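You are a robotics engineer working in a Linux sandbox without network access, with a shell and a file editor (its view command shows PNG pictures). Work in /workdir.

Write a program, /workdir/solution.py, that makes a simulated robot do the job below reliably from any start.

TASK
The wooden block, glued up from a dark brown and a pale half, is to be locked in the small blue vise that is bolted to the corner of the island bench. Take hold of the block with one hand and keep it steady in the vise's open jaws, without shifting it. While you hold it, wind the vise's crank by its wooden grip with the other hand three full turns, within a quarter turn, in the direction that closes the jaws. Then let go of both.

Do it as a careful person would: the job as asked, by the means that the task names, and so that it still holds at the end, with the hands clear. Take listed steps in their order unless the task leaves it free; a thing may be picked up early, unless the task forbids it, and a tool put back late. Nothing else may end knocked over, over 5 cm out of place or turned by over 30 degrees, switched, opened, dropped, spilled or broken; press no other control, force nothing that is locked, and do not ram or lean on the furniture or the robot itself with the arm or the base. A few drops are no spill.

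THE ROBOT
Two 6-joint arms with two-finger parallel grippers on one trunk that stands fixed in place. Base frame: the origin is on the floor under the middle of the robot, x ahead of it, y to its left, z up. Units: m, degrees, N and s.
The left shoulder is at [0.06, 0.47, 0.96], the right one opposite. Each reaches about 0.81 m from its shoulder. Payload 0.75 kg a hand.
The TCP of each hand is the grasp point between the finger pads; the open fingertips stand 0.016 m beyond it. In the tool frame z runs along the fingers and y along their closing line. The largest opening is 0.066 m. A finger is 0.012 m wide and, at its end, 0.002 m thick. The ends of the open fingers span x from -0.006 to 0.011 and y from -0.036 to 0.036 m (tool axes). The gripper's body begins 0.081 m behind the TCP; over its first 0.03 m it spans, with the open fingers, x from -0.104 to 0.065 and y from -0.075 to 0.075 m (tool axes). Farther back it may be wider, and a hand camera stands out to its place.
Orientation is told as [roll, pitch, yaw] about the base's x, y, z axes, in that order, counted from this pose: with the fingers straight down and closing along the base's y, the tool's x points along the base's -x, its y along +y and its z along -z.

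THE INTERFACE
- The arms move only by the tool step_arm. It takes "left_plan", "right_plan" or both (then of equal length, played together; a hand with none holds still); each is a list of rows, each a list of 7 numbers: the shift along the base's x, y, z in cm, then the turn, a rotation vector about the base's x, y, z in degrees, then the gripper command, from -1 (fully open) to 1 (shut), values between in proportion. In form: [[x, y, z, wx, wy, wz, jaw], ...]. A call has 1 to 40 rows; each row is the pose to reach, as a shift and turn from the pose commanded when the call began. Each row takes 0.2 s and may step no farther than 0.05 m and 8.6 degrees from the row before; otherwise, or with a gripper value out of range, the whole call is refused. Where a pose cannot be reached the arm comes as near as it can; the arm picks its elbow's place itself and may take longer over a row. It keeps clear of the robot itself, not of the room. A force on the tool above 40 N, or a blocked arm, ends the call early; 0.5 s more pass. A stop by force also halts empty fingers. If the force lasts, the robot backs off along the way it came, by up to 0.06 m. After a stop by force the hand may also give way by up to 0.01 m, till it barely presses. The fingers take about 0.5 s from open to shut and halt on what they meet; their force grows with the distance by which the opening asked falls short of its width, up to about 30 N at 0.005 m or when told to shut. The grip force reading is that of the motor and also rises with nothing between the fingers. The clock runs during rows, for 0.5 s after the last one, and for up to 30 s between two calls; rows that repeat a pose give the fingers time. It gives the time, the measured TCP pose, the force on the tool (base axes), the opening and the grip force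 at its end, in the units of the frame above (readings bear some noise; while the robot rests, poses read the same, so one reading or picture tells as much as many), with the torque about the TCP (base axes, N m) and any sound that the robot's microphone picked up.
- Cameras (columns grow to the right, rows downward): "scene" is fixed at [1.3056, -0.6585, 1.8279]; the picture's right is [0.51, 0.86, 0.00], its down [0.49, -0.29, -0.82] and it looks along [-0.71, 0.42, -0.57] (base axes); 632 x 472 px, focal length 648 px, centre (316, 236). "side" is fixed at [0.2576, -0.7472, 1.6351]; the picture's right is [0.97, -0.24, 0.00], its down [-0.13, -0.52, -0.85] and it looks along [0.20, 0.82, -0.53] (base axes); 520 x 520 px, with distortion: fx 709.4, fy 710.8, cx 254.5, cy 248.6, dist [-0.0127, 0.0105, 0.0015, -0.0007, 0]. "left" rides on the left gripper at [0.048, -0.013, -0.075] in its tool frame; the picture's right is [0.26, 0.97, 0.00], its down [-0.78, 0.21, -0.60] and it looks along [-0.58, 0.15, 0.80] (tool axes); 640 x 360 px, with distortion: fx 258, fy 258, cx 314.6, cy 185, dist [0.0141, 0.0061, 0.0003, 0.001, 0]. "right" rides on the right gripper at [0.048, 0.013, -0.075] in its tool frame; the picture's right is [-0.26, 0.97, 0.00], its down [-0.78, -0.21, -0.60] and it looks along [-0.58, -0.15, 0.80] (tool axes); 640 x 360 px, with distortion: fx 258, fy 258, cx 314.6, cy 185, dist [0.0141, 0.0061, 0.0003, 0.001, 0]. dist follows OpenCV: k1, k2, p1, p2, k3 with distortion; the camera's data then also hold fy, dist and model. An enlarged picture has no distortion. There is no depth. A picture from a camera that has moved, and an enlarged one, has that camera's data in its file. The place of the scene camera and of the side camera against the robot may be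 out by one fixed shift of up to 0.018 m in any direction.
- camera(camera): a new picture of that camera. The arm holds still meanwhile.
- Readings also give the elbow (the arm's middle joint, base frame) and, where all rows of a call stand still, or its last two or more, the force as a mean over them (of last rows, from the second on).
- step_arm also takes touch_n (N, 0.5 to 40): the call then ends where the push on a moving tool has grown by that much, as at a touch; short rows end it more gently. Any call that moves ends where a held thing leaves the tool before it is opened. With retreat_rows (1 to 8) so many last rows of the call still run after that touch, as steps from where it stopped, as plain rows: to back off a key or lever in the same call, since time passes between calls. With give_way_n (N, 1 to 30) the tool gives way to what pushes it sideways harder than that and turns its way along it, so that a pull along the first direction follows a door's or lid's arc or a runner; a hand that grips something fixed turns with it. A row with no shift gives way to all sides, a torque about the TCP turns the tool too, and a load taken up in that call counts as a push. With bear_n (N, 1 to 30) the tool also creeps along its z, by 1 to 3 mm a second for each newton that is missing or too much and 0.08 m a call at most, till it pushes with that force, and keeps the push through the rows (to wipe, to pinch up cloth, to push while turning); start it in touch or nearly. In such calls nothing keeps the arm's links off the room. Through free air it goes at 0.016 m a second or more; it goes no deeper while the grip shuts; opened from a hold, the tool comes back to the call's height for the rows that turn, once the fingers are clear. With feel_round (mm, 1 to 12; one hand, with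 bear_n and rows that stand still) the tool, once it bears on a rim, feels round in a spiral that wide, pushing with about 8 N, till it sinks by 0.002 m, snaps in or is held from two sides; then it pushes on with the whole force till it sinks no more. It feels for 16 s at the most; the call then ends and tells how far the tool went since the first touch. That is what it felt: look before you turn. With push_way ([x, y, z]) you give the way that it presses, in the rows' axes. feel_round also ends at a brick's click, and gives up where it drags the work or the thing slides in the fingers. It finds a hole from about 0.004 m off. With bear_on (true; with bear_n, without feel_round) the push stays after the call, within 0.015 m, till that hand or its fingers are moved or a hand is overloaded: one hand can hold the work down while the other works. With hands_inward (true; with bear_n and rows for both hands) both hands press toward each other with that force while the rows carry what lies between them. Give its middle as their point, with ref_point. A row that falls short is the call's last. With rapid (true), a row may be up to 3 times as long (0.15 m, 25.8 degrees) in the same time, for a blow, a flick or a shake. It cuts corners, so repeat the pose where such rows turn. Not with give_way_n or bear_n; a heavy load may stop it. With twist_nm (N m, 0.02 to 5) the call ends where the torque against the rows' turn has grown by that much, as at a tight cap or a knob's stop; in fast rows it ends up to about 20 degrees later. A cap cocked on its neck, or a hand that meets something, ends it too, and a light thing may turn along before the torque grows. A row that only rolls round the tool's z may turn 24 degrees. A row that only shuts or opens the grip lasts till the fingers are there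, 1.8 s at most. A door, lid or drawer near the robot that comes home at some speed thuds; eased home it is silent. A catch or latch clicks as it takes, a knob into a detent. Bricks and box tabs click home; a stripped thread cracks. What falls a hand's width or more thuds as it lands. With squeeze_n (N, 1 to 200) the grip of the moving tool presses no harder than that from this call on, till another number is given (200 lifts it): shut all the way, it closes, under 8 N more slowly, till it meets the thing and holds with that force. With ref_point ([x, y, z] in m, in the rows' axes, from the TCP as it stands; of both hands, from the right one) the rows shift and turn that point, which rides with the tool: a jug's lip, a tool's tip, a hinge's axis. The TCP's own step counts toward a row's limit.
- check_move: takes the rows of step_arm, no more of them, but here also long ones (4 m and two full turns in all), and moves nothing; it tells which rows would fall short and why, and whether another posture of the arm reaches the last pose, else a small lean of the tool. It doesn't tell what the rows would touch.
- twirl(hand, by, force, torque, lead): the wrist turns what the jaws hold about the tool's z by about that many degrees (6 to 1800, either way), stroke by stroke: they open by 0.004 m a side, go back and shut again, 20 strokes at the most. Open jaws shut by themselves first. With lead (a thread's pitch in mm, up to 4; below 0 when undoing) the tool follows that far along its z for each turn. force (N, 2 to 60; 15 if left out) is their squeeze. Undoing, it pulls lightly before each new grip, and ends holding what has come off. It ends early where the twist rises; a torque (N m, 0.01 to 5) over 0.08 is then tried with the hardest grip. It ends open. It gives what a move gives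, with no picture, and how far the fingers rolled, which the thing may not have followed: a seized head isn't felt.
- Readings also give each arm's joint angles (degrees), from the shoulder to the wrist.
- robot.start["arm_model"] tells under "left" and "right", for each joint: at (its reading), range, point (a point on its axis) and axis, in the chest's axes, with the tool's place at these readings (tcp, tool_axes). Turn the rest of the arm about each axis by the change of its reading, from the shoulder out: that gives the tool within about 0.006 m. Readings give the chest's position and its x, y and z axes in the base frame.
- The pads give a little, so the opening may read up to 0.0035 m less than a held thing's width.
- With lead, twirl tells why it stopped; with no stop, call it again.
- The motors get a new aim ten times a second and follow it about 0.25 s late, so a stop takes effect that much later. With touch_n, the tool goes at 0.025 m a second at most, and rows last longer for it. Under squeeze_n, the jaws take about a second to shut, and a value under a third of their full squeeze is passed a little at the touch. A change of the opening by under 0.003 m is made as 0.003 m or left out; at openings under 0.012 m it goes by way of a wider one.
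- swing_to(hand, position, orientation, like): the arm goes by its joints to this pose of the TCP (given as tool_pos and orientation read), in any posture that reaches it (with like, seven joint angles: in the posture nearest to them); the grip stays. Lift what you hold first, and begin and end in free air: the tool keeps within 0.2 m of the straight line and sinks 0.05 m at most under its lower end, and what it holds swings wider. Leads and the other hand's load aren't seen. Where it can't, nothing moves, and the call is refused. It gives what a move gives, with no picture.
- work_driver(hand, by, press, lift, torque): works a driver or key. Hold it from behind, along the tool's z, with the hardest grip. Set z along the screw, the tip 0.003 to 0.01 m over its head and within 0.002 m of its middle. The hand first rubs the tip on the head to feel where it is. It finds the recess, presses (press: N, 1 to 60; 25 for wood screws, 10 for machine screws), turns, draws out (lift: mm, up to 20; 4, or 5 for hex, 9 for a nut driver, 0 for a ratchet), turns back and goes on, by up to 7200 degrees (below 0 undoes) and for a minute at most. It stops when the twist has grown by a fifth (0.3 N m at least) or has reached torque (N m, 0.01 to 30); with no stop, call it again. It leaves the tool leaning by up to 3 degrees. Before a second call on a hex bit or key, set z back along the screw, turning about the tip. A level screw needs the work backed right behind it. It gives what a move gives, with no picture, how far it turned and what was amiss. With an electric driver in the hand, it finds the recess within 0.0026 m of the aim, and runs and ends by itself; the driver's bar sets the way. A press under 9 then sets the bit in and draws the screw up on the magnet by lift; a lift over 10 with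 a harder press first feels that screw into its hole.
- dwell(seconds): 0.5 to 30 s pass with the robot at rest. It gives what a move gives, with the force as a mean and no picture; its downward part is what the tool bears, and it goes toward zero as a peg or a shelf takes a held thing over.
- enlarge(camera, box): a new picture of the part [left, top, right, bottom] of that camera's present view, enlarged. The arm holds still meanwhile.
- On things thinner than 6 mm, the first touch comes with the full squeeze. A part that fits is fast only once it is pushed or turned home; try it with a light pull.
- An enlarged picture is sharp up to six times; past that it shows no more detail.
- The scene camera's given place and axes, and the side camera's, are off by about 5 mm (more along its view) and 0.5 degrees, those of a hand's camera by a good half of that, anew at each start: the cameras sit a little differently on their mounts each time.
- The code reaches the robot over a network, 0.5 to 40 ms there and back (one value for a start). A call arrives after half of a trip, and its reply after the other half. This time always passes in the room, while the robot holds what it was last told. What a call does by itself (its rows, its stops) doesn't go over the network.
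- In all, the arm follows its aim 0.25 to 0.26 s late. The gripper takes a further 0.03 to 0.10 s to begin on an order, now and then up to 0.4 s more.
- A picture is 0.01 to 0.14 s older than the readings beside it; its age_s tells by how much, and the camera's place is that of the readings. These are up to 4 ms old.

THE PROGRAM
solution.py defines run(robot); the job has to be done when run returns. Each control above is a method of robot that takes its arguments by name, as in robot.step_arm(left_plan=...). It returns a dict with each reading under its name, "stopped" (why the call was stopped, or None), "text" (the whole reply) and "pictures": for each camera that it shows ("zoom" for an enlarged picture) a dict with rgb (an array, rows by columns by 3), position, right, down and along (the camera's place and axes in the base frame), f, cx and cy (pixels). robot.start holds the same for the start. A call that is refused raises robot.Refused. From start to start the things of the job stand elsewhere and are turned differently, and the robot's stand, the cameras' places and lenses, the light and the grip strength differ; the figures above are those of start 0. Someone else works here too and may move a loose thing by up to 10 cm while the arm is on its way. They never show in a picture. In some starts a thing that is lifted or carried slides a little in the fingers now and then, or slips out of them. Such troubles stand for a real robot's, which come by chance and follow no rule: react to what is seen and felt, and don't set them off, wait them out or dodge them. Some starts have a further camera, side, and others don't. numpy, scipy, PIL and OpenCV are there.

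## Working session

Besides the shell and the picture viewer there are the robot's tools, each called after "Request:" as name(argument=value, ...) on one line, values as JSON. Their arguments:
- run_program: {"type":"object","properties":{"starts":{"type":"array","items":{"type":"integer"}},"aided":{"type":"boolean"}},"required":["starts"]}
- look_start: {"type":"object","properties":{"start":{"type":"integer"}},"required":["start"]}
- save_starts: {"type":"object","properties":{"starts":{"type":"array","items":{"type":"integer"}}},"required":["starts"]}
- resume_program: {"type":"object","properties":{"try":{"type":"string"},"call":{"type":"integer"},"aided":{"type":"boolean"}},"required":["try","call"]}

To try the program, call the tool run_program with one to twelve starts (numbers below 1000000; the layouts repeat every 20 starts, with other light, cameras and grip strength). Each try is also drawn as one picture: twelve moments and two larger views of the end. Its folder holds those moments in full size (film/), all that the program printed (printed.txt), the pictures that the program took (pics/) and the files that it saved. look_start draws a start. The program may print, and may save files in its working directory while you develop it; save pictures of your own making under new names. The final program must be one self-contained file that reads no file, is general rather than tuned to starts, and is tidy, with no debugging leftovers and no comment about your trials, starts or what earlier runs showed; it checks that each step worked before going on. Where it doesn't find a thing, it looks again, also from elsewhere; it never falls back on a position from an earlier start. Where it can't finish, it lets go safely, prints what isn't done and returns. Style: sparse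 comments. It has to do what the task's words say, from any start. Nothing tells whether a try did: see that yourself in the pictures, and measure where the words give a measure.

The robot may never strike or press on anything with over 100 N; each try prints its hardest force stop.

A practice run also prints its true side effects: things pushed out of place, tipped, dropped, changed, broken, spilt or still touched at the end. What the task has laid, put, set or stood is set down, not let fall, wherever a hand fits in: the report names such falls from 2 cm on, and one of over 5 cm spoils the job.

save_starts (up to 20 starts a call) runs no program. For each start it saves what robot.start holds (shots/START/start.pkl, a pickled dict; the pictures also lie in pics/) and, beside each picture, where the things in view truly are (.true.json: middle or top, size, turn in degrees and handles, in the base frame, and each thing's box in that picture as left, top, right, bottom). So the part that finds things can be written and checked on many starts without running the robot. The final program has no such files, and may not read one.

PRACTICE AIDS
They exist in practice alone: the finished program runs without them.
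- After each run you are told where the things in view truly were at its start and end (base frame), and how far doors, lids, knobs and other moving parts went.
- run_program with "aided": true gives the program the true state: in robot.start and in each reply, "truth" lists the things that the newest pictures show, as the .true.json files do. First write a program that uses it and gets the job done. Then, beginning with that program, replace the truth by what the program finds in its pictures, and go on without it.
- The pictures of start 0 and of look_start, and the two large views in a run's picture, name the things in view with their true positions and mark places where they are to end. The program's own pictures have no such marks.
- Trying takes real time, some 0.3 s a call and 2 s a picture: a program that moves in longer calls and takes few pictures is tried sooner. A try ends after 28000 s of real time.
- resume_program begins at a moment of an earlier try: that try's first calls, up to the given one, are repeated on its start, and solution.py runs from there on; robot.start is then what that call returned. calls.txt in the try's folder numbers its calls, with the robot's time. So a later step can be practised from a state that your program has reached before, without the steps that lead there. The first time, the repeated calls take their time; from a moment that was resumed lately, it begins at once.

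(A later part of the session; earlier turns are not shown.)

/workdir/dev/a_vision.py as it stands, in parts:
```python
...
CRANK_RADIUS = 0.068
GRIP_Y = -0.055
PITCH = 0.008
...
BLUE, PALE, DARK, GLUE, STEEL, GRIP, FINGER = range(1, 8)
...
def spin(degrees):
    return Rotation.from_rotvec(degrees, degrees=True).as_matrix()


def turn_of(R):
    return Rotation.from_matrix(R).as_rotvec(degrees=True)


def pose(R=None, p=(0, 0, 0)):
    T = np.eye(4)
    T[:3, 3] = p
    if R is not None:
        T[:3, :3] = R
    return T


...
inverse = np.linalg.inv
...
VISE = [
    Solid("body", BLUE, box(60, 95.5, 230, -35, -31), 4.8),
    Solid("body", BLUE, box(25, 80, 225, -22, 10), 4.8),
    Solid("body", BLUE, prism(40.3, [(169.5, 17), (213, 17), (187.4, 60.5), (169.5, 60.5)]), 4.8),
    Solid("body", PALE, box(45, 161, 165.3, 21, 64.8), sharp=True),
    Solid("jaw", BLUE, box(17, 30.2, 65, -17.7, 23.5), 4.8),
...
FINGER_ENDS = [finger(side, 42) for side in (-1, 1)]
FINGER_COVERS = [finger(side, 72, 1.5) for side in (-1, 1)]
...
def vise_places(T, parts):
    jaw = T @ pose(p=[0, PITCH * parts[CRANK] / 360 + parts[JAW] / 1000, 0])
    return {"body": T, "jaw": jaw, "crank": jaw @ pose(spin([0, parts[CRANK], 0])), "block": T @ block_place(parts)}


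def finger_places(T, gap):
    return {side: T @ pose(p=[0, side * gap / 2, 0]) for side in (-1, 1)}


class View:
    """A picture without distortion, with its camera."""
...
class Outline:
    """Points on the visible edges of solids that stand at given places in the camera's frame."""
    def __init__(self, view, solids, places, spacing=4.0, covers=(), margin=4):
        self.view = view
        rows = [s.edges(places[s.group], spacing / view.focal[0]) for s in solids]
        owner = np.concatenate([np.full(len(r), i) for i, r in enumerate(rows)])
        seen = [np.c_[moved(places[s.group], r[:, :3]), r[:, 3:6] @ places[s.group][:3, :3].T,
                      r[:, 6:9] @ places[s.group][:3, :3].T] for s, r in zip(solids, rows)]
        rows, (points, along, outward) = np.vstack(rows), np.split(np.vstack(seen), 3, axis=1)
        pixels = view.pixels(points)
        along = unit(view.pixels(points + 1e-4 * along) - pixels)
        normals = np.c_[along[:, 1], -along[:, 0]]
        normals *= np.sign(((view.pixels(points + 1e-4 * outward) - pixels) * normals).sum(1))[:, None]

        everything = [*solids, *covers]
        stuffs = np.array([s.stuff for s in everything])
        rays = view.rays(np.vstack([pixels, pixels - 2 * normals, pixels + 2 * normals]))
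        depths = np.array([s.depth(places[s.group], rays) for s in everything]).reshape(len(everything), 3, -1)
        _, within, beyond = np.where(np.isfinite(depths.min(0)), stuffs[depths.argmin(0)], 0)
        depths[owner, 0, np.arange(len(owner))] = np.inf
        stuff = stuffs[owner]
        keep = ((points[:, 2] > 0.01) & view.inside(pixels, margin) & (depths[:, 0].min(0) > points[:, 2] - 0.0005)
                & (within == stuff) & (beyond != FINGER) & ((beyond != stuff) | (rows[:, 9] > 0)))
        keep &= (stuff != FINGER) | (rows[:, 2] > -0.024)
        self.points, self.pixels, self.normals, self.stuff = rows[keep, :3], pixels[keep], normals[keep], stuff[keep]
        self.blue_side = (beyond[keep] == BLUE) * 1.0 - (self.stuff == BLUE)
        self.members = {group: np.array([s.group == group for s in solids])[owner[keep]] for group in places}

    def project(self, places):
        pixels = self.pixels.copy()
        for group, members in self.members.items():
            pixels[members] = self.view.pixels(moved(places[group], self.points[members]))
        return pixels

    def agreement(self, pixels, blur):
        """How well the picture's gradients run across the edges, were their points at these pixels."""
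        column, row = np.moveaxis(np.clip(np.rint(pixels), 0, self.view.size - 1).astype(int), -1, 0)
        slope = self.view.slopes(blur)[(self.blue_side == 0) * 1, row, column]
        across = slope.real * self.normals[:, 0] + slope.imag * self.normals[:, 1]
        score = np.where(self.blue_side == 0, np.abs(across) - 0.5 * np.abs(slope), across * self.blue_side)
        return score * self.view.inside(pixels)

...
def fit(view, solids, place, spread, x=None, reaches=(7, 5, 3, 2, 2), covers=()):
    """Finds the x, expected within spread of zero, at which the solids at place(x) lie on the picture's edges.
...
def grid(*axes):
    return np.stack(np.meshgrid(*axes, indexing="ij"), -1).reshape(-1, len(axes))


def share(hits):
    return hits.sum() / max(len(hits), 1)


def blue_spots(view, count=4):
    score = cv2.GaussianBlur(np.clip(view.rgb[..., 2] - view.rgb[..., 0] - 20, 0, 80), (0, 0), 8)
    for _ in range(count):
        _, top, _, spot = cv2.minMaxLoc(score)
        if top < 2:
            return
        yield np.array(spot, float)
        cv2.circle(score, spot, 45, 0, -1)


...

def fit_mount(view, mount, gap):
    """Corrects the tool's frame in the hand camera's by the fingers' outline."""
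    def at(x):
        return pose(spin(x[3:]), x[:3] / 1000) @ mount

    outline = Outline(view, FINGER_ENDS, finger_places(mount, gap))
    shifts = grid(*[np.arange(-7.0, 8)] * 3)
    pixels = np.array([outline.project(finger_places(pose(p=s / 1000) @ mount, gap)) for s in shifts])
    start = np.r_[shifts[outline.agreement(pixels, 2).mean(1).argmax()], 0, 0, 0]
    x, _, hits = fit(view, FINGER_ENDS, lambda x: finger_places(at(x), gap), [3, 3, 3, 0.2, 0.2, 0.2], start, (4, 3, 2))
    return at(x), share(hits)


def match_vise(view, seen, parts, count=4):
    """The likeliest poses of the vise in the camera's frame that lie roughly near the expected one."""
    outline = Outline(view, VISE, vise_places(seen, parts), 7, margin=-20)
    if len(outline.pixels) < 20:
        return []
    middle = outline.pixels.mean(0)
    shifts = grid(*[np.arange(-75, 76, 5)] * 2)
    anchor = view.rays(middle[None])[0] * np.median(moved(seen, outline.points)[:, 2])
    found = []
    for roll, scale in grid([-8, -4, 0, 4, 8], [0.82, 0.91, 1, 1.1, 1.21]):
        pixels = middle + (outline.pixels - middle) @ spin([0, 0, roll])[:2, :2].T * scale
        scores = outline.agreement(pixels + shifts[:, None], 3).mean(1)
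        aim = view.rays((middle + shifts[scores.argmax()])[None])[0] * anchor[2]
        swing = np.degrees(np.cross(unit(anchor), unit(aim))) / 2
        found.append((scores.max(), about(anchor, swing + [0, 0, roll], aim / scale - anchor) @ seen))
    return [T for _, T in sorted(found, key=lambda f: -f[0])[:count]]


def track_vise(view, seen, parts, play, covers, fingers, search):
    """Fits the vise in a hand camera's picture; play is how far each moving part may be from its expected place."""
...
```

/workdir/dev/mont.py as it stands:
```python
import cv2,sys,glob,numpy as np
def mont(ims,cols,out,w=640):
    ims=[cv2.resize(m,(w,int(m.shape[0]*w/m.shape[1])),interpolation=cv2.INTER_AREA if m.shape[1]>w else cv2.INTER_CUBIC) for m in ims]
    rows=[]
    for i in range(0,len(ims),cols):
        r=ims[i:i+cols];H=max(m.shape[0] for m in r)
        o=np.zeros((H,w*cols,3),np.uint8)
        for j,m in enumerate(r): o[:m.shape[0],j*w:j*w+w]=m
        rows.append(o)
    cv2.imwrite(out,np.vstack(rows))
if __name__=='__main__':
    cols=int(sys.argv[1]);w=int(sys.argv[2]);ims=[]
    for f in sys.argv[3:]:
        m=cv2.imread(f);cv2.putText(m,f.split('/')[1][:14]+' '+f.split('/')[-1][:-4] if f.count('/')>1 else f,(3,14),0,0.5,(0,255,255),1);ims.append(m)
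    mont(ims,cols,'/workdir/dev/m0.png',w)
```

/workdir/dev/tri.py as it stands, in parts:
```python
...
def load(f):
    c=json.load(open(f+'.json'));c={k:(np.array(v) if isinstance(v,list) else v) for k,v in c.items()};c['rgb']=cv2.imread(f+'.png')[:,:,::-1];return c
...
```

Request:
resume_program(try="006_start8", call=38, aided=true)

```text
start 8: the program ran to its end; ended at 71 s after 32 calls; force stops 0; side effects: vise crank is still touched; glue up is still touched; picture: runs/009_start8/film.png
truly, at the start (base frame, m): glued block middle [0.54, 0.141, 0.935], turned 0.0 degrees; vise crank middle [0.54, -0.025, 0.922], turned to 0.0 degrees (shut 0.0, open 1800.0); vise jaw middle [0.54, 0.066, 0.917], slid to 0.0 (shut -0.001, open 0.041); pouring medium pump middle [0.515, 0.38, 1.025], slid to -0.0 (shut 0.0, open 0.013); pouring medium jar middle [0.5, 0.38, 0.921], turned 90.0 degrees
truly, at the end (base frame, m): glued block middle [0.54, 0.142, 0.935], turned 0.0 degrees; vise crank middle [0.533, -0.021, 0.859], turned to 193.1 degrees (shut 0.0, open 1800.0); vise jaw middle [0.54, 0.07, 0.917], slid to 0.0043 (shut -0.001, open 0.041); pouring medium pump middle [0.515, 0.38, 1.025], slid to -0.0 (shut 0.0, open 0.013); pouring medium jar middle [0.5, 0.38, 0.921], turned 90.0 degrees; badge press ram middle [0.84, 0.21, 0.946], slid to -0.0 (shut -0.001, open 0.036); badge press lever middle [0.802, 0.246, 1.143], turned to -0.0 degrees (shut 0.0, open 80.0); badge press die tray middle [0.857, 0.21, 0.876], slid to 0.0 (shut 0.0, open 0.085); resin lamp middle [0.7, 0.55, 0.902], turned 90.0 degrees
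truly, parts that move: vise crank turns from 0 (shut) to 1800 (open) degrees: 0 at the start, 0 to 193.1 on the way, 193.1 at the end; vise jaw slides from -1 (shut) to 41 (open) mm: 0 at the start, 0 to 4.3 on the way, 4.3 at the end; pouring medium pump slides from 0 (shut) to 13 (open) mm: -0 at the start, -0 to -0 on the way, -0 at the end; badge press ram slides from -1 (shut) to 36 (open) mm: -0 at the start, -0 to -0 on the way, -0 at the end; badge press lever turns from 0 (shut) to 80 (open) degrees: -0 at the start, -0 to -0 on the way, -0 at the end; badge press die tray slides from 0 (shut) to 85 (open) mm: 0 at the start, 0 to 0 on the way, 0 at the end
at [ 4.3 -4.9 24. ] [ 0.5 -1.8 -0.5] 0.5235849056603774 [ 6.7 -8.8  4.7]
at [-0.5 -0.5 -0.3] [ 0.  -0.1 -0.3] 0.5699481865284974 [ 6.5 -9.   4.7]
at [-2.6  0.1 -2.7] [-0.2  0.3  0.2] 0.5977653631284916 [ 6.4 -9.   4.7]
   0.4 u   0.6 n  -0.2 y  -0.2 lag [0. 0. 0.] F [ 1.8  0.3 -1.2] gap 0.0191 12.5 rot [0.9 0.5 0. ]
  12.4 u   3.3 n  -0.2 y   0.3 lag [ 6.4 -0.3 -2. ] F [-25.5 -15.2  -0.5] gap 0.018 11.8 rot [ 0.8  0.3 -0.3]
  27.1 u   6.2 n  -0.5 y   0.7 lag [ 7.  -0.6 -9.8] F [-23.8 -15.3   0.4] gap 0.0171 12.9 rot [ 0.1  0.9 -0.2]
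  44.9 u   8.7 n  -0.4 y   1.3 lag [  4.6  -1.1 -15.9] F [-21.  -12.9   4.8] gap 0.0165 13.0 rot [-0.3  1.1  0. ]
  61.1 u  11.7 n  -0.4 y   1.5 lag [  3.   -1.2 -20.2] F [-15.4  -8.2   6.2] gap 0.0157 12.9 rot [-0.8  1.6 -0.2]
  74.6 u  13.5 n  -0.4 y   1.9 lag [  2.2  -1.5 -26.6] F [-17.3  -8.6   6.9] gap 0.0154 13.2 rot [-1.6  1.6 -0. ]
  88.1 u  14.8 n   0.2 y   1.7 lag [ -0.6  -1.1 -33.9] F [-9.3 -2.2  9. ] gap 0.0148 11.6 rot [-2.1  2.   0.6]
 106.1 u  15.4 n  -0.0 y   0.7 lag [ -3.2  -0.1 -34.7] F [12.9  9.1  4.1] gap 0.0148 13.2 rot [-2.1  2.4  0.5]
 124.3 u  14.7 n  -0.3 y  -0.2 lag [ -5.6   0.9 -35.7] F [11.7  7.9  4.9] gap 0.0148 12.7 rot [-1.9  2.2  0.9]
 147.2 u  15.4 n   0.1 y  -1.2 lag [ -5.2   1.8 -32.9] F [11.   7.4  4.2] gap 0.0145 12.8 rot [-1.7  2.2  0.8]
 172.2 u  20.0 n   0.3 y  -1.1 lag [ -4.2   1.5 -28.2] F [17.5 12.3 -0.5] gap 0.0133 12.7 rot [-2.2  1.9  0.8]
 193.1 u  22.3 n   0.6 y  -1.6 lag [ -4.9   2.1 -24.9] F [19.1 12.6  0.7] gap 0.0128 11.2 rot [-2.1  1.5  1.1]
```

```bash
cd /workdir && cat > dev/t_grip.py <<'E'
import sys,time,pickle
exec(open('/workdir/dev/a_vision.py').read());exec(open('/workdir/dev/b_hand.py').read())
sys.path.insert(0,'/workdir/dev')
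from mont import mont
np.set_printoptions(precision=1,suppress=True,linewidth=170)
def draw(view,outline,hits,txt=''):
    im=np.ascontiguousarray(np.clip(view.rgb[...,::-1],0,255).astype(np.uint8))
    for p,h in zip(outline.pixels,hits): cv2.circle(im,(int(p[0]+.5),int(p[1]+.5)),1,(0,255,0) if h else (0,0,255),-1)
    cv2.putText(im,txt,(3,16),0,.6,(0,255,255),1);return im
if __name__=='__main__':
    L=pickle.load(open(sys.argv[1],'rb'));V=pose(p=[.54,0,.89]);ims=[]
    for l in L:
        view=View(l['pic']);parts=np.zeros(8);parts[0]=l['th']
        exp=l['mount']@inverse(l['true'])@V
        t0=time.time()
        seen,pp,o,h=track_vise(view,exp,parts,[5,0,0,0,0,0,0,0],FINGER_COVERS,finger_places(l['mount'],l['gap']),False)
        true=V@inverse(seen)@l['mount']
        g=lambda T,a:(T[:3,3]-V[:3,3]-CRANK_RADIUS*np.array([np.sin(np.radians(a)),0,np.cos(np.radians(a))])-[0,GRIP_Y+PITCH*a/360,0])*1000
        print(l['th'],round(pp[0],1),len(h),round(share(h),2),'grip',(o.stuff==GRIP).sum(),round(share(h[o.stuff==GRIP]),2),'derr',(true[:3,3]-l['true'][:3,3])*1000,turn_of(true[:3,:3]@l['true'][:3,:3].T),'off',g(true,pp[0]),g(l['true'],l['th']),round(time.time()-t0,1))
        ims.append(draw(view,o,h,str(l['th'])))
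    mont(ims[::2][:6],2,'/workdir/dev/m0.png',640)
E
python3 dev/t_grip.py runs/009_start8/log.pkl
```

```text
0.4 0.6 136 0.62 grip 23 0.83 derr [ 0.8  0.  -0.2] [ 0.1  0.3 -0. ] off [ 1.  -0.1 -0.5] [ 0.5 -0.2 -0.3] 0.1
12.4 12.7 105 0.71 grip 23 0.83 derr [ 0.5 -0.  -0.1] [0.2 0.2 0.3] off [ 3.3  0.2 -1.4] [ 3.1  0.3 -1.4] 0.1
27.1 26.7 68 0.56 grip 21 0.67 derr [ 0.1 -1.1  1. ] [-0.1 -0.1  0.3] off [ 6.2 -0.4 -1.8] [ 5.7  0.7 -2.6] 0.5
44.9 44.9 57 0.65 grip 20 0.7 derr [0.1 0.  0.2] [0.2 0.2 0.1] off [ 8.2  1.3 -3.1] [ 8.1  1.3 -3.3] 0.1
61.1 61.4 43 0.74 grip 24 0.67 derr [0.2 2.1 0.1] [0.3 0.4 0.1] off [10.8  3.6 -4. ] [10.8  1.5 -4.4] 0.1
74.6 74.9 45 0.8 grip 24 0.79 derr [ 0.5 -0.4 -0.3] [0.2 0.3 0.2] off [12.9  1.5 -4.9] [12.5  1.9 -5. ] 0.1
88.1 88.6 54 0.69 grip 24 0.71 derr [ 0.7 -1.9 -1. ] [-0.1  0.5  0. ] off [14.7 -0.2 -5.2] [14.   1.7 -4.9] 0.1
106.1 106.3 63 0.68 grip 26 1.0 derr [ 1.1 -1.6 -0.3] [-0.2  0.3 -0.1] off [15.6 -0.9 -5.4] [14.4  0.7 -5.3] 0.5
124.3 123.3 72 0.51 grip 25 0.56 derr [ 2.1 -2.4 -0.1] [-2.   0.6  0.3] off [15.2 -2.6 -6.3] [13.7 -0.2 -5.3] 0.5
147.2 147.7 66 0.39 grip 24 0.29 derr [ 1.5 -1.5 -0.1] [-0.4  0.2 -0.3] off [16.6 -2.8 -4.9] [14.5 -1.2 -5.2] 0.5
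172.2 172.3 40 0.25 grip 26 0.35 derr [ 2.5 -2.4 -0.7] [-0.5 -0.3  0.1] off [21.5 -3.5 -7.2] [18.8 -1.1 -6.6] 0.5
193.1 193.9 41 0.49 grip 26 0.73 derr [ 2.2 -2.3 -0.4] [ 0.4 -0.6 -0.2] off [24.3 -3.9 -7.8] [21.2 -1.6 -7.1] 0.5
```

View /workdir/dev/m0.png

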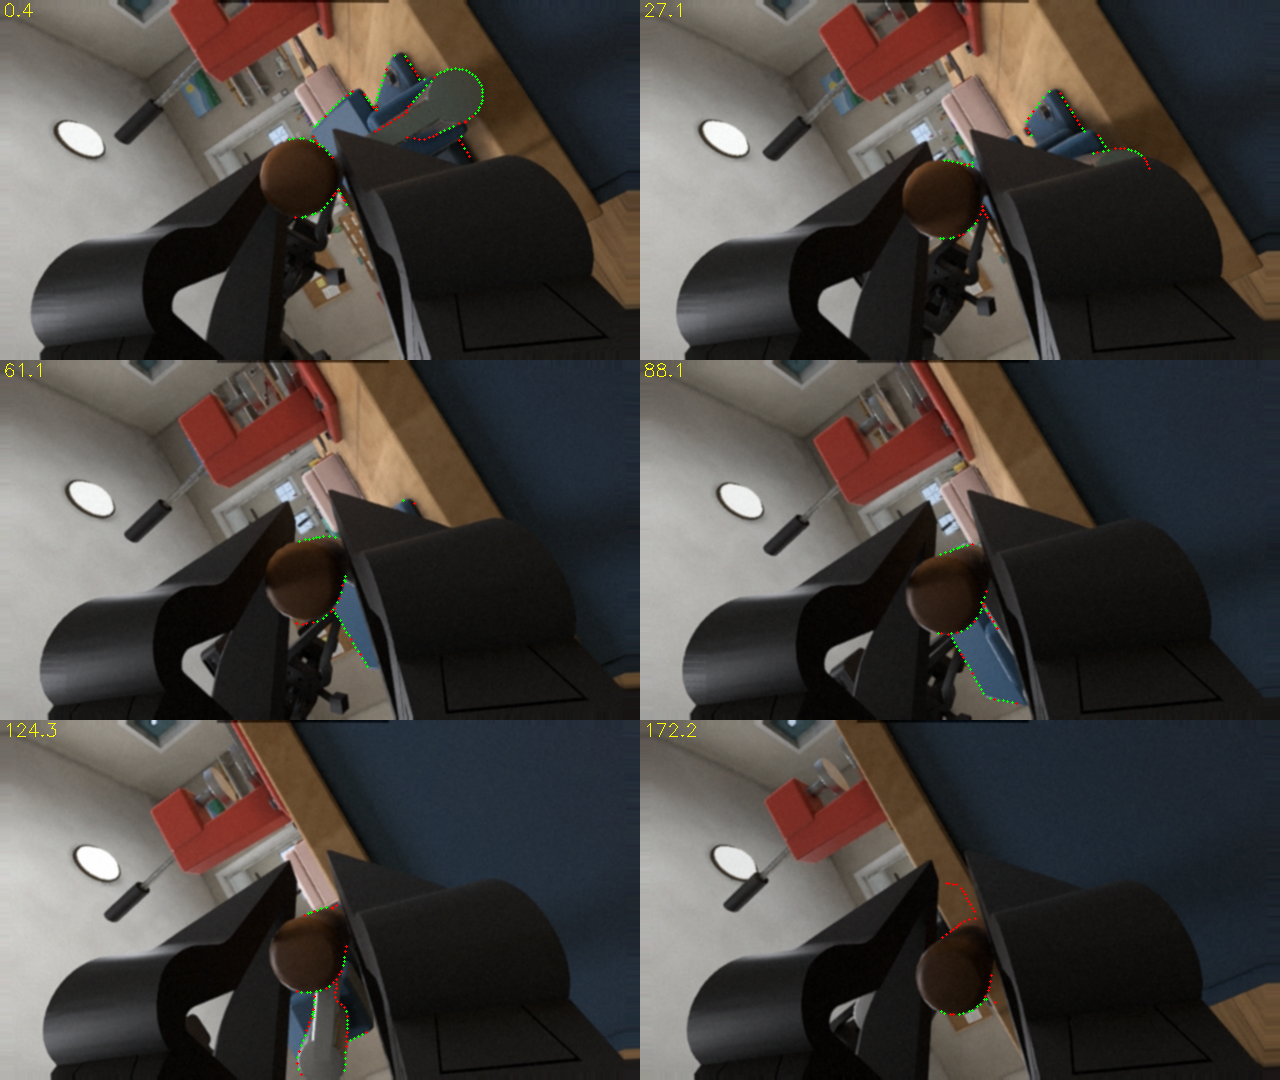

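```bash
cd /workdir && python3 - <<'E'
s=open('dev/a_vision.py').read()
s=s.replace('''                & (within == stuff) & (beyond != FINGER) & ((beyond != stuff) | (rows[:, 9] > 0)))
''','''                & (within == stuff) & ((beyond != FINGER) | (stuff == GRIP)) & ((beyond != stuff) | (rows[:, 9] > 0)))
''')
old=s[s.index('def fit_mount('):s.index('def match_vise(')]
new='''def fit_mount(view, mount, gap):
    """Corrects the tool's frame in the hand camera's by the fingers' outline."""
    def at(x):
        return pose(spin(x[3:]), x[:3] / 1000) @ mount

    trials = grid(*[np.arange(-7.0, 8)] * 3, [0], [0], [0])
    x, quality = align(view, FINGER_ENDS, lambda x: finger_places(at(x), gap), [3, 3, 3, 0.2, 0.2, 0.2], trials)
    return at(x), quality


'''
s=s.replace(old,new)
s=s.replace('''def blue_spots(''','''def align(view, solids, place, spread, trials, covers=()):
    """Like fit, but starts from the best of some trial values; returns x and its quality."""
    outline = Outline(view, solids, place(0 * trials[0]), covers=covers)
    if len(outline.pixels) < 15:
        return 0 * trials[0], 0
    pixels = np.array([outline.project(place(x)) for x in trials])
    start = trials[outline.agreement(pixels, 2).mean(1).argmax()]
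    x, _, hits = fit(view, solids, place, spread, start, (4, 3, 2), covers)
    return x, share(hits)


def blue_spots(''')
open('dev/a_vision.py','w').write(s)
E
cat > dev/t_grip2.py <<'E'
exec(open('/workdir/dev/t_grip.py').read().split("if __name__")[0])
L=pickle.load(open(sys.argv[1],'rb'));V=pose(p=[.54,0,.89]);ims=[];rng=np.random.default_rng(1)
GR=[s for s in VISE if s.stuff==GRIP]
for l in L:
    view=View(l['pic']);parts=np.zeros(8);parts[0]=l['th']
    exp=l['mount']@inverse(l['true'])@V;out=[]
    for k in range(4):
        d=rng.uniform(-1,1,3)*[8,2,4]*(k>0)
        place=lambda x:{**vise_places(exp@pose(p=(x+d)/1000),parts),**finger_places(l['mount'],l['gap'])}
        t0=time.time()
        x,q=align(view,GR,place,[10,2,10],grid(np.arange(-12,13.),[0],np.arange(-12,13.)),FINGER_COVERS)
        out.append(f"{x+d} {q:.2f}")
    print(l['th'],*out,round(time.time()-t0,2))
    _,o,h=fit(view,GR,place,[10,2,10],x,(2,),FINGER_COVERS)
    ims.append(draw(view,o,h)[90:330,190:430].copy())
mont(ims,6,'/workdir/dev/m0.png',240)
E
python3 dev/t_grip2.py runs/009_start8/log.pkl; cat dev/t_scene.py
```

```text
0.4 [-0.5 -0.2  0.1] 0.63 [-0.5 -0.3  0.1] 0.70 [-0.5 -0.2  0.1] 0.67 [-0.5  0.   0.2] 0.72 0.05
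12.4 [-0.3 -0.1  0.1] 0.83 [-0.3 -0.4 -0. ] 0.76 [-0.3 -0.3  0. ] 0.72 [-0.3 -0.2  0.1] 0.78 0.05
27.1 [-0.3 -0.4 -0.5] 0.60 [-0.3 -0.7 -0.7] 0.67 [-0.4 -1.1 -0.8] 0.67 [-0.2 -0.  -0.4] 0.76 0.05
44.9 [-0.2  0.1 -0.3] 0.80 [-0.2  0.3 -0.2] 0.74 [-0.2 -0.1 -0.4] 0.72 [-0.2  0.1 -0.3] 0.74 0.05
61.1 [-0.1  0.4 -0.5] 0.78 [-0.   0.2 -0.6] 0.74 [-0.1 -0.2 -0.7] 0.74 [-0.   0.8 -0.4] 0.76 0.05
74.6 [-0.5  0.6 -0.4] 0.67 [-0.5  0.8 -0.4] 0.67 [-0.4  0.7 -0.5] 0.65 [-0.4  0.2 -0.6] 0.62 0.05
88.1 [-0.6  1.  -0. ] 0.81 [-0.6  1.   0. ] 0.79 [-0.6  1.2  0.1] 0.76 [-0.6  1.1  0. ] 0.74 0.05
106.1 [-1.   0.9 -0.1] 0.77 [-1.1  0.8 -0.2] 0.77 [-1.   0.6 -0.2] 0.74 [-1.   0.7 -0.2] 0.74 0.05
124.3 [-1.5  1.1 -0.3] 0.78 [-1.5  1.4 -0.1] 0.66 [-1.6  1.4 -0.1] 0.68 [-1.6  1.3 -0.2] 0.76 0.05
147.2 [-1.8  0.7  0. ] 0.60 [-1.8  0.5 -0.1] 0.57 [-1.7  0.4 -0.1] 0.63 [-1.8  0.9  0.1] 0.62 0.05
172.2 [-2.2  1.   0.1] 0.68 [-2.2  1.   0.1] 0.71 [-2.1  0.7  0. ] 0.71 [-2.2  0.9  0.1] 0.63 0.05
193.1 [-2.4  0.8  0.6] 0.69 [-2.4  0.9  0.6] 0.62 [-2.4  0.8  0.6] 0.72 [-2.3  0.5  0.4] 0.62 0.05
import sys,json,pickle,time;sys.path.insert(0,'dev')
from a_vision import *
np.set_printoptions(precision=1,suppress=True,linewidth=170)
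for s in range(20):
    d=pickle.load(open(f'shots/{s}/start.pkl','rb'))
    piv=[t for t in json.load(open(f'shots/{s}/pics/000_scene.true.json'))['things'] if t['name']=='vise crank'][0]['pivot']
    out=''
    for c in('scene','side'):
        t=time.time();T,q=find_vise(View(d['pictures'][c]))
        out+=f' | {c} q {q:.2f} {(moved(T,VISE_MIDDLE)-VISE_MIDDLE-piv)*1000} {turn_of(T[:3,:3])} {time.time()-t:.1f}s' if T is not None else ' none'
    print(s,out)
```

View /workdir/dev/m0.png

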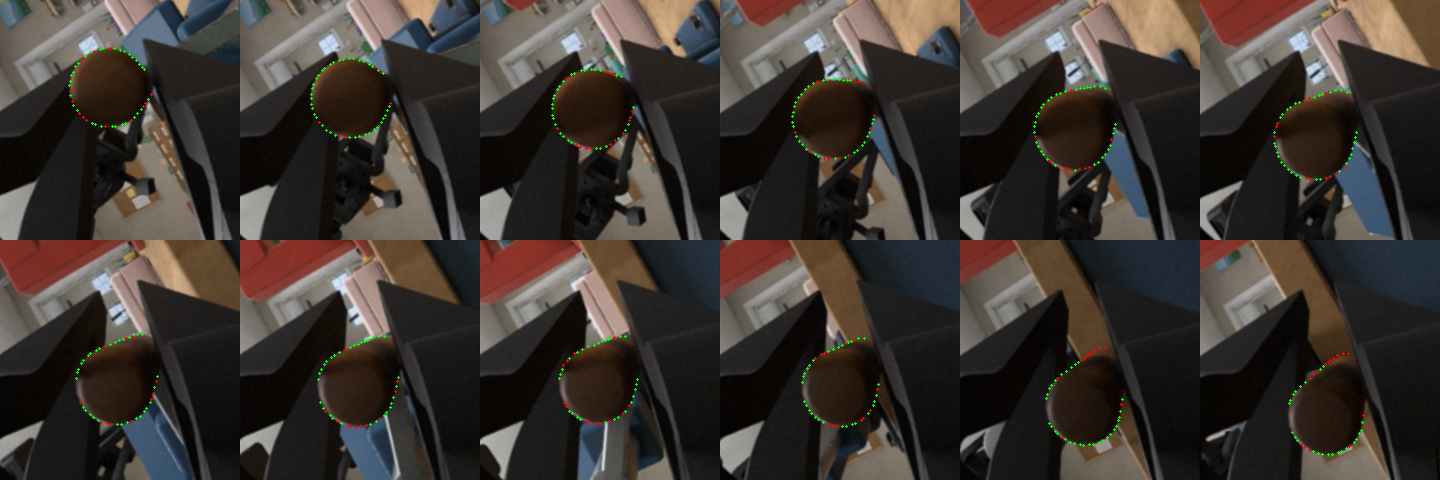

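```bash
cd /workdir && sed -i "s/for c in('scene','side'):/for c in sys.argv[1:]:/" dev/t_scene.py && (python3 dev/t_scene.py scene side > /tmp/a.txt & python3 dev/t_scene.py left right > /tmp/b.txt; wait); cat /tmp/a.txt; cut -c1-150 /tmp/b.txt
```

```text
0  | scene q 0.77 [10.5 14.6 -6.6] [ 0.3  0.  -0.3] 1.1s | side q 0.70 [ 12.3  18.6 -14.2] [ 0.1 -0.2  0.1] 1.1s
1  | scene q 0.79 [  0.8  10.6 -11.4] [-0.1  0.  -0.2] 1.5s | side q 0.80 [ 5.5 11.7 -4.8] [-0.2  0.1  0.1] 1.3s
2  | scene q 0.81 [-5.9 14.5  0. ] [-0.4 -0.2 -0.1] 1.6s | side q 0.75 [-2.   3.9 -5.7] [-0.2  0.   0. ] 1.4s
3  | scene q 0.77 [-0.3  4.1 -2.2] [ 0.2 -0.   0.2] 1.4s | side q 0.75 [-4.9  1.8 -2.2] [ 0.2  0.1 -0.2] 1.2s
4  | scene q 0.73 [  5.3  -5.5 -10.2] [0.  0.3 0.1] 1.5s | side q 0.70 [ 5.1 -2.8 -7.3] [0.1 0.1 0.1] 1.5s
5  | scene q 0.75 [-15.4 -19.8  -1.6] [-0.5  0.   0.1] 1.8s | side q 0.78 [-8.2 -8.  -6.9] [-0.2  0.1  0.1] 1.7s
6  | scene q 0.82 [  2.9 -12.6 -22.3] [ 0.  -0.1 -0.6] 1.4s | side q 0.66 [  5.8  -0.9 -17.4] [0.2 0.  0.3] 0.9s
7  | scene q 0.73 [-4.3 -1.8 -7.8] [ 0.5 -0.   0.2] 1.4s | side q 0.70 [  3.6 -15.3 -10.9] [ 0.1 -0.  -0.4] 1.4s
8  | scene q 0.78 [-10.9  -1.9  -5.2] [-0.1  0.1  0.1] 1.6s | side q 0.78 [-11.3  -3.6 -11. ] [0.  0.1 0. ] 1.6s
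9  | scene q 0.72 [ -5.7 -11.6 -14.4] [-0.3 -0.1 -0.5] 1.6s | side q 0.76 [  4.3 -12.8  -4.6] [0.1 0.1 0.1] 1.3s
10  | scene q 0.79 [ 7.4 -7.2 -8.3] [ 0.1 -0.1  0.1] 1.8s | side q 0.75 [ 14.9  -7.6 -23.6] [ 0.  -0.3 -0.4] 1.4s
11  | scene q 0.66 [-15.4  -1.1 -17.9] [-0.2  0.1 -0.7] 1.4s | side q 0.71 [ -9.   -3.2 -15.9] [-0.2  0.1  0.2] 1.0s
12  | scene q 0.76 [ -1.2 -12.  -21.7] [ 0.1 -0.1 -0. ] 1.5s | side q 0.77 [-5.3 -9.1 -8.8] [0.1 0.3 0. ] 1.5s
13  | scene q 0.70 [-12.5   7.9 -10.9] [ 0.1 -0.1  0.1] 1.2s | side q 0.74 [-5.9  8.1 -2.1] [ 0.3  0.1 -0. ] 1.7s
14  | scene q 0.72 [-9.8 -9.2 -5.9] [-0.   0.2 -0.2] 1.4s | side q 0.73 [ 2.9 -1.1 -7.2] [ 0.3 -0.2 -0.1] 0.9s
15  | scene q 0.74 [-2.1  0.6 -6.9] [-0.3 -0.2  0. ] 1.2s | side q 0.79 [  2.3   8.5 -20.5] [-0.2  0.1  0.5] 1.0s
16  | scene q 0.74 [ -4.7   0.  -16.7] [ 0.2 -0.1 -0.5] 0.9s | side q 0.70 [-20.7   0.2  -3. ] [-0.1  0.2  0.4] 1.1s
17  | scene q 0.74 [-10.    8.2 -12. ] [ 0.   0.3 -0.1] 1.1s | side q 0.76 [ 2.6 11.8 -9.1] [-0.2  0.1 -0.4] 1.8s
18  | scene q 0.83 [ -4.8  -7.2 -20.6] [0. 0. 0.] 1.2s | side q 0.77 [ -7.6  -9.4 -12. ] [-0.1  0.1  0.1] 1.2s
19  | scene q 0.69 [ 2.4 -9.7 -7.3] [-0.1 -0.  -0.1] 1.9s | side q 0.69 [  3.2 -12.4  -9. ] [-0.   0.  -0.2] 1.6s
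0  | left q 0.17 [-107.1  407.4  158.6] [ -0.2  -0.4 -19.2] 1.7s | right q 0.12 [ 277.3  -48.4 -152.5] [ -0.    0.  -24.1] 2.0s
1  | left q 0.21 [ 14.4 730.4  58. ] [ -0.1   0.1 -58.2] 1.5s | right q 0.15 [ 368.6  -62.7 -120.7] [ -0.    0.  -46.4] 1.5s
2  | left q 0.13 [-71.1 572.4 152.1] [ -0.   -0.2 -38.9] 1.9s | right q 0.12 [-118.8   86.  -138. ] [-0.2 -0.1 94.1] 1.7s
3  | left q 0.16 [  93.6 -254.7 -263.6] [   0.    -0.  -167.9] 1.4s | right q 0.12 [-102.4  -71.1  116.1] [ -0.3   0.2 -17. ] 0.7s
4  | left q 0.25 [ 54.5 628.7  92.8] [-0.1  0.1  3.5] 1.5s | right q 0.16 [  98.6 -130.6 -100.9] [  0.   -0.  -67.5] 1.4s
5  | left q 0.13 [ 131.  -120.9 -124.5] [  -0.     0.  -145.9] 1.9s | right q 0.17 [ 280.   -53.1 -257.8] [  0.    0.  -47.3] 1.4s
6  | left q 0.17 [ 23.7 601.2  67. ] [ 0.4  0.2 46.1] 1.6s | right q 0.13 [-127.7 -420.8   91.3] [-0.6 -0.4 71.4] 1.9s
7  | left q 0.23 [ 78.1 628.7  61.9] [ 0.1 -0.1 -0.7] 1.9s | right q 0.14 [-146.2 -275.  -154.2] [ -0.   -0.  -14.5] 2.0s
8  | left q 0.59 [-3.5 -1.8 -4.5] [-0.3  0.2 -0.6] 2.7s | right q 0.18 [ 164.6 -133.4 -200.4] [  0.1  -0.1 -67.9] 1.3s
9  | left q 0.65 [ 7.7 -0.5 17.1] [ 0.7 -0.7 -0.1] 2.4s | right q 0.20 [ 449.3  -64.6 -129.2] [  0.  -0. 117.] 1.5s
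10  | left q 0.50 [12.9 25.   1.7] [ 0.8 -0.1 -1.4] 2.6s | right q 0.20 [ 261.1 -115.5 -126.6] [0.1 0.  2.9] 0.9s
11  | left q 0.20 [ 44.9 706.8  89.2] [ -0.1   0.  -61.3] 1.3s | right q 0.15 [-107.8 -324.   -81. ] [  0.1  -0.1 -25.2] 1.9s
12  | left q 0.17 [-31.7 627.3 165.2] [  -0.2    0.4 -140.6] 1.1s | right q 0.14 [-107.8  -12.5  -92.6] [ -0.1  -0.1 -92.9] 0.7s
13  | left q 0.59 [ -1.  -15.4  -5.4] [-0.4 -0.1 -1.9] 2.3s | right q 0.09 [  -7.3  339.7 -350.4] [ -0.    0.  134.5] 1.6s
14  | left q 0.41 [22.5 34.2  8.7] [ 1.  -0.1  0.9] 2.3s | right q 0.11 [ -68.8 -227.5 -100.3] [  0.    0.  -21.9] 1.7s
15  | left q 0.14 [ 78.8 667.9  79.8] [  0.2  -0.2 -70.5] 1.3s | right q 0.05 [ -51.3 -201.2 -132.6] [ -0.  -0. -17.] 1.6s
16  | left q 0.28 [ 415.4  141.  -178.3] [ -0.   -0.  -99.3] 1.6s | right q 0.13 [ 373.8  -59.2 -106.2] [  0.    0.  -56.9] 1.5s
17  | left q 0.58 [-15.   -8.2  -6.8] [-1.   0.3 -0.7] 2.4s none
18  | left q 0.25 [ 47.8 640.9  66.7] [-0.1 -0.  -6.2] 1.4s | right q 0.11 [-106.5 -261.4  -85. ] [ -0.    0.  -19.4] 1.9s
19  | left q 0.57 [ 12.9 -24.    6.7] [-0.6 -0.3 -2. ] 2.5s | right q 0.28 [ 244.3  -61.3 -152.1] [ -0.1  -0.  -84.7] 0.9s
```

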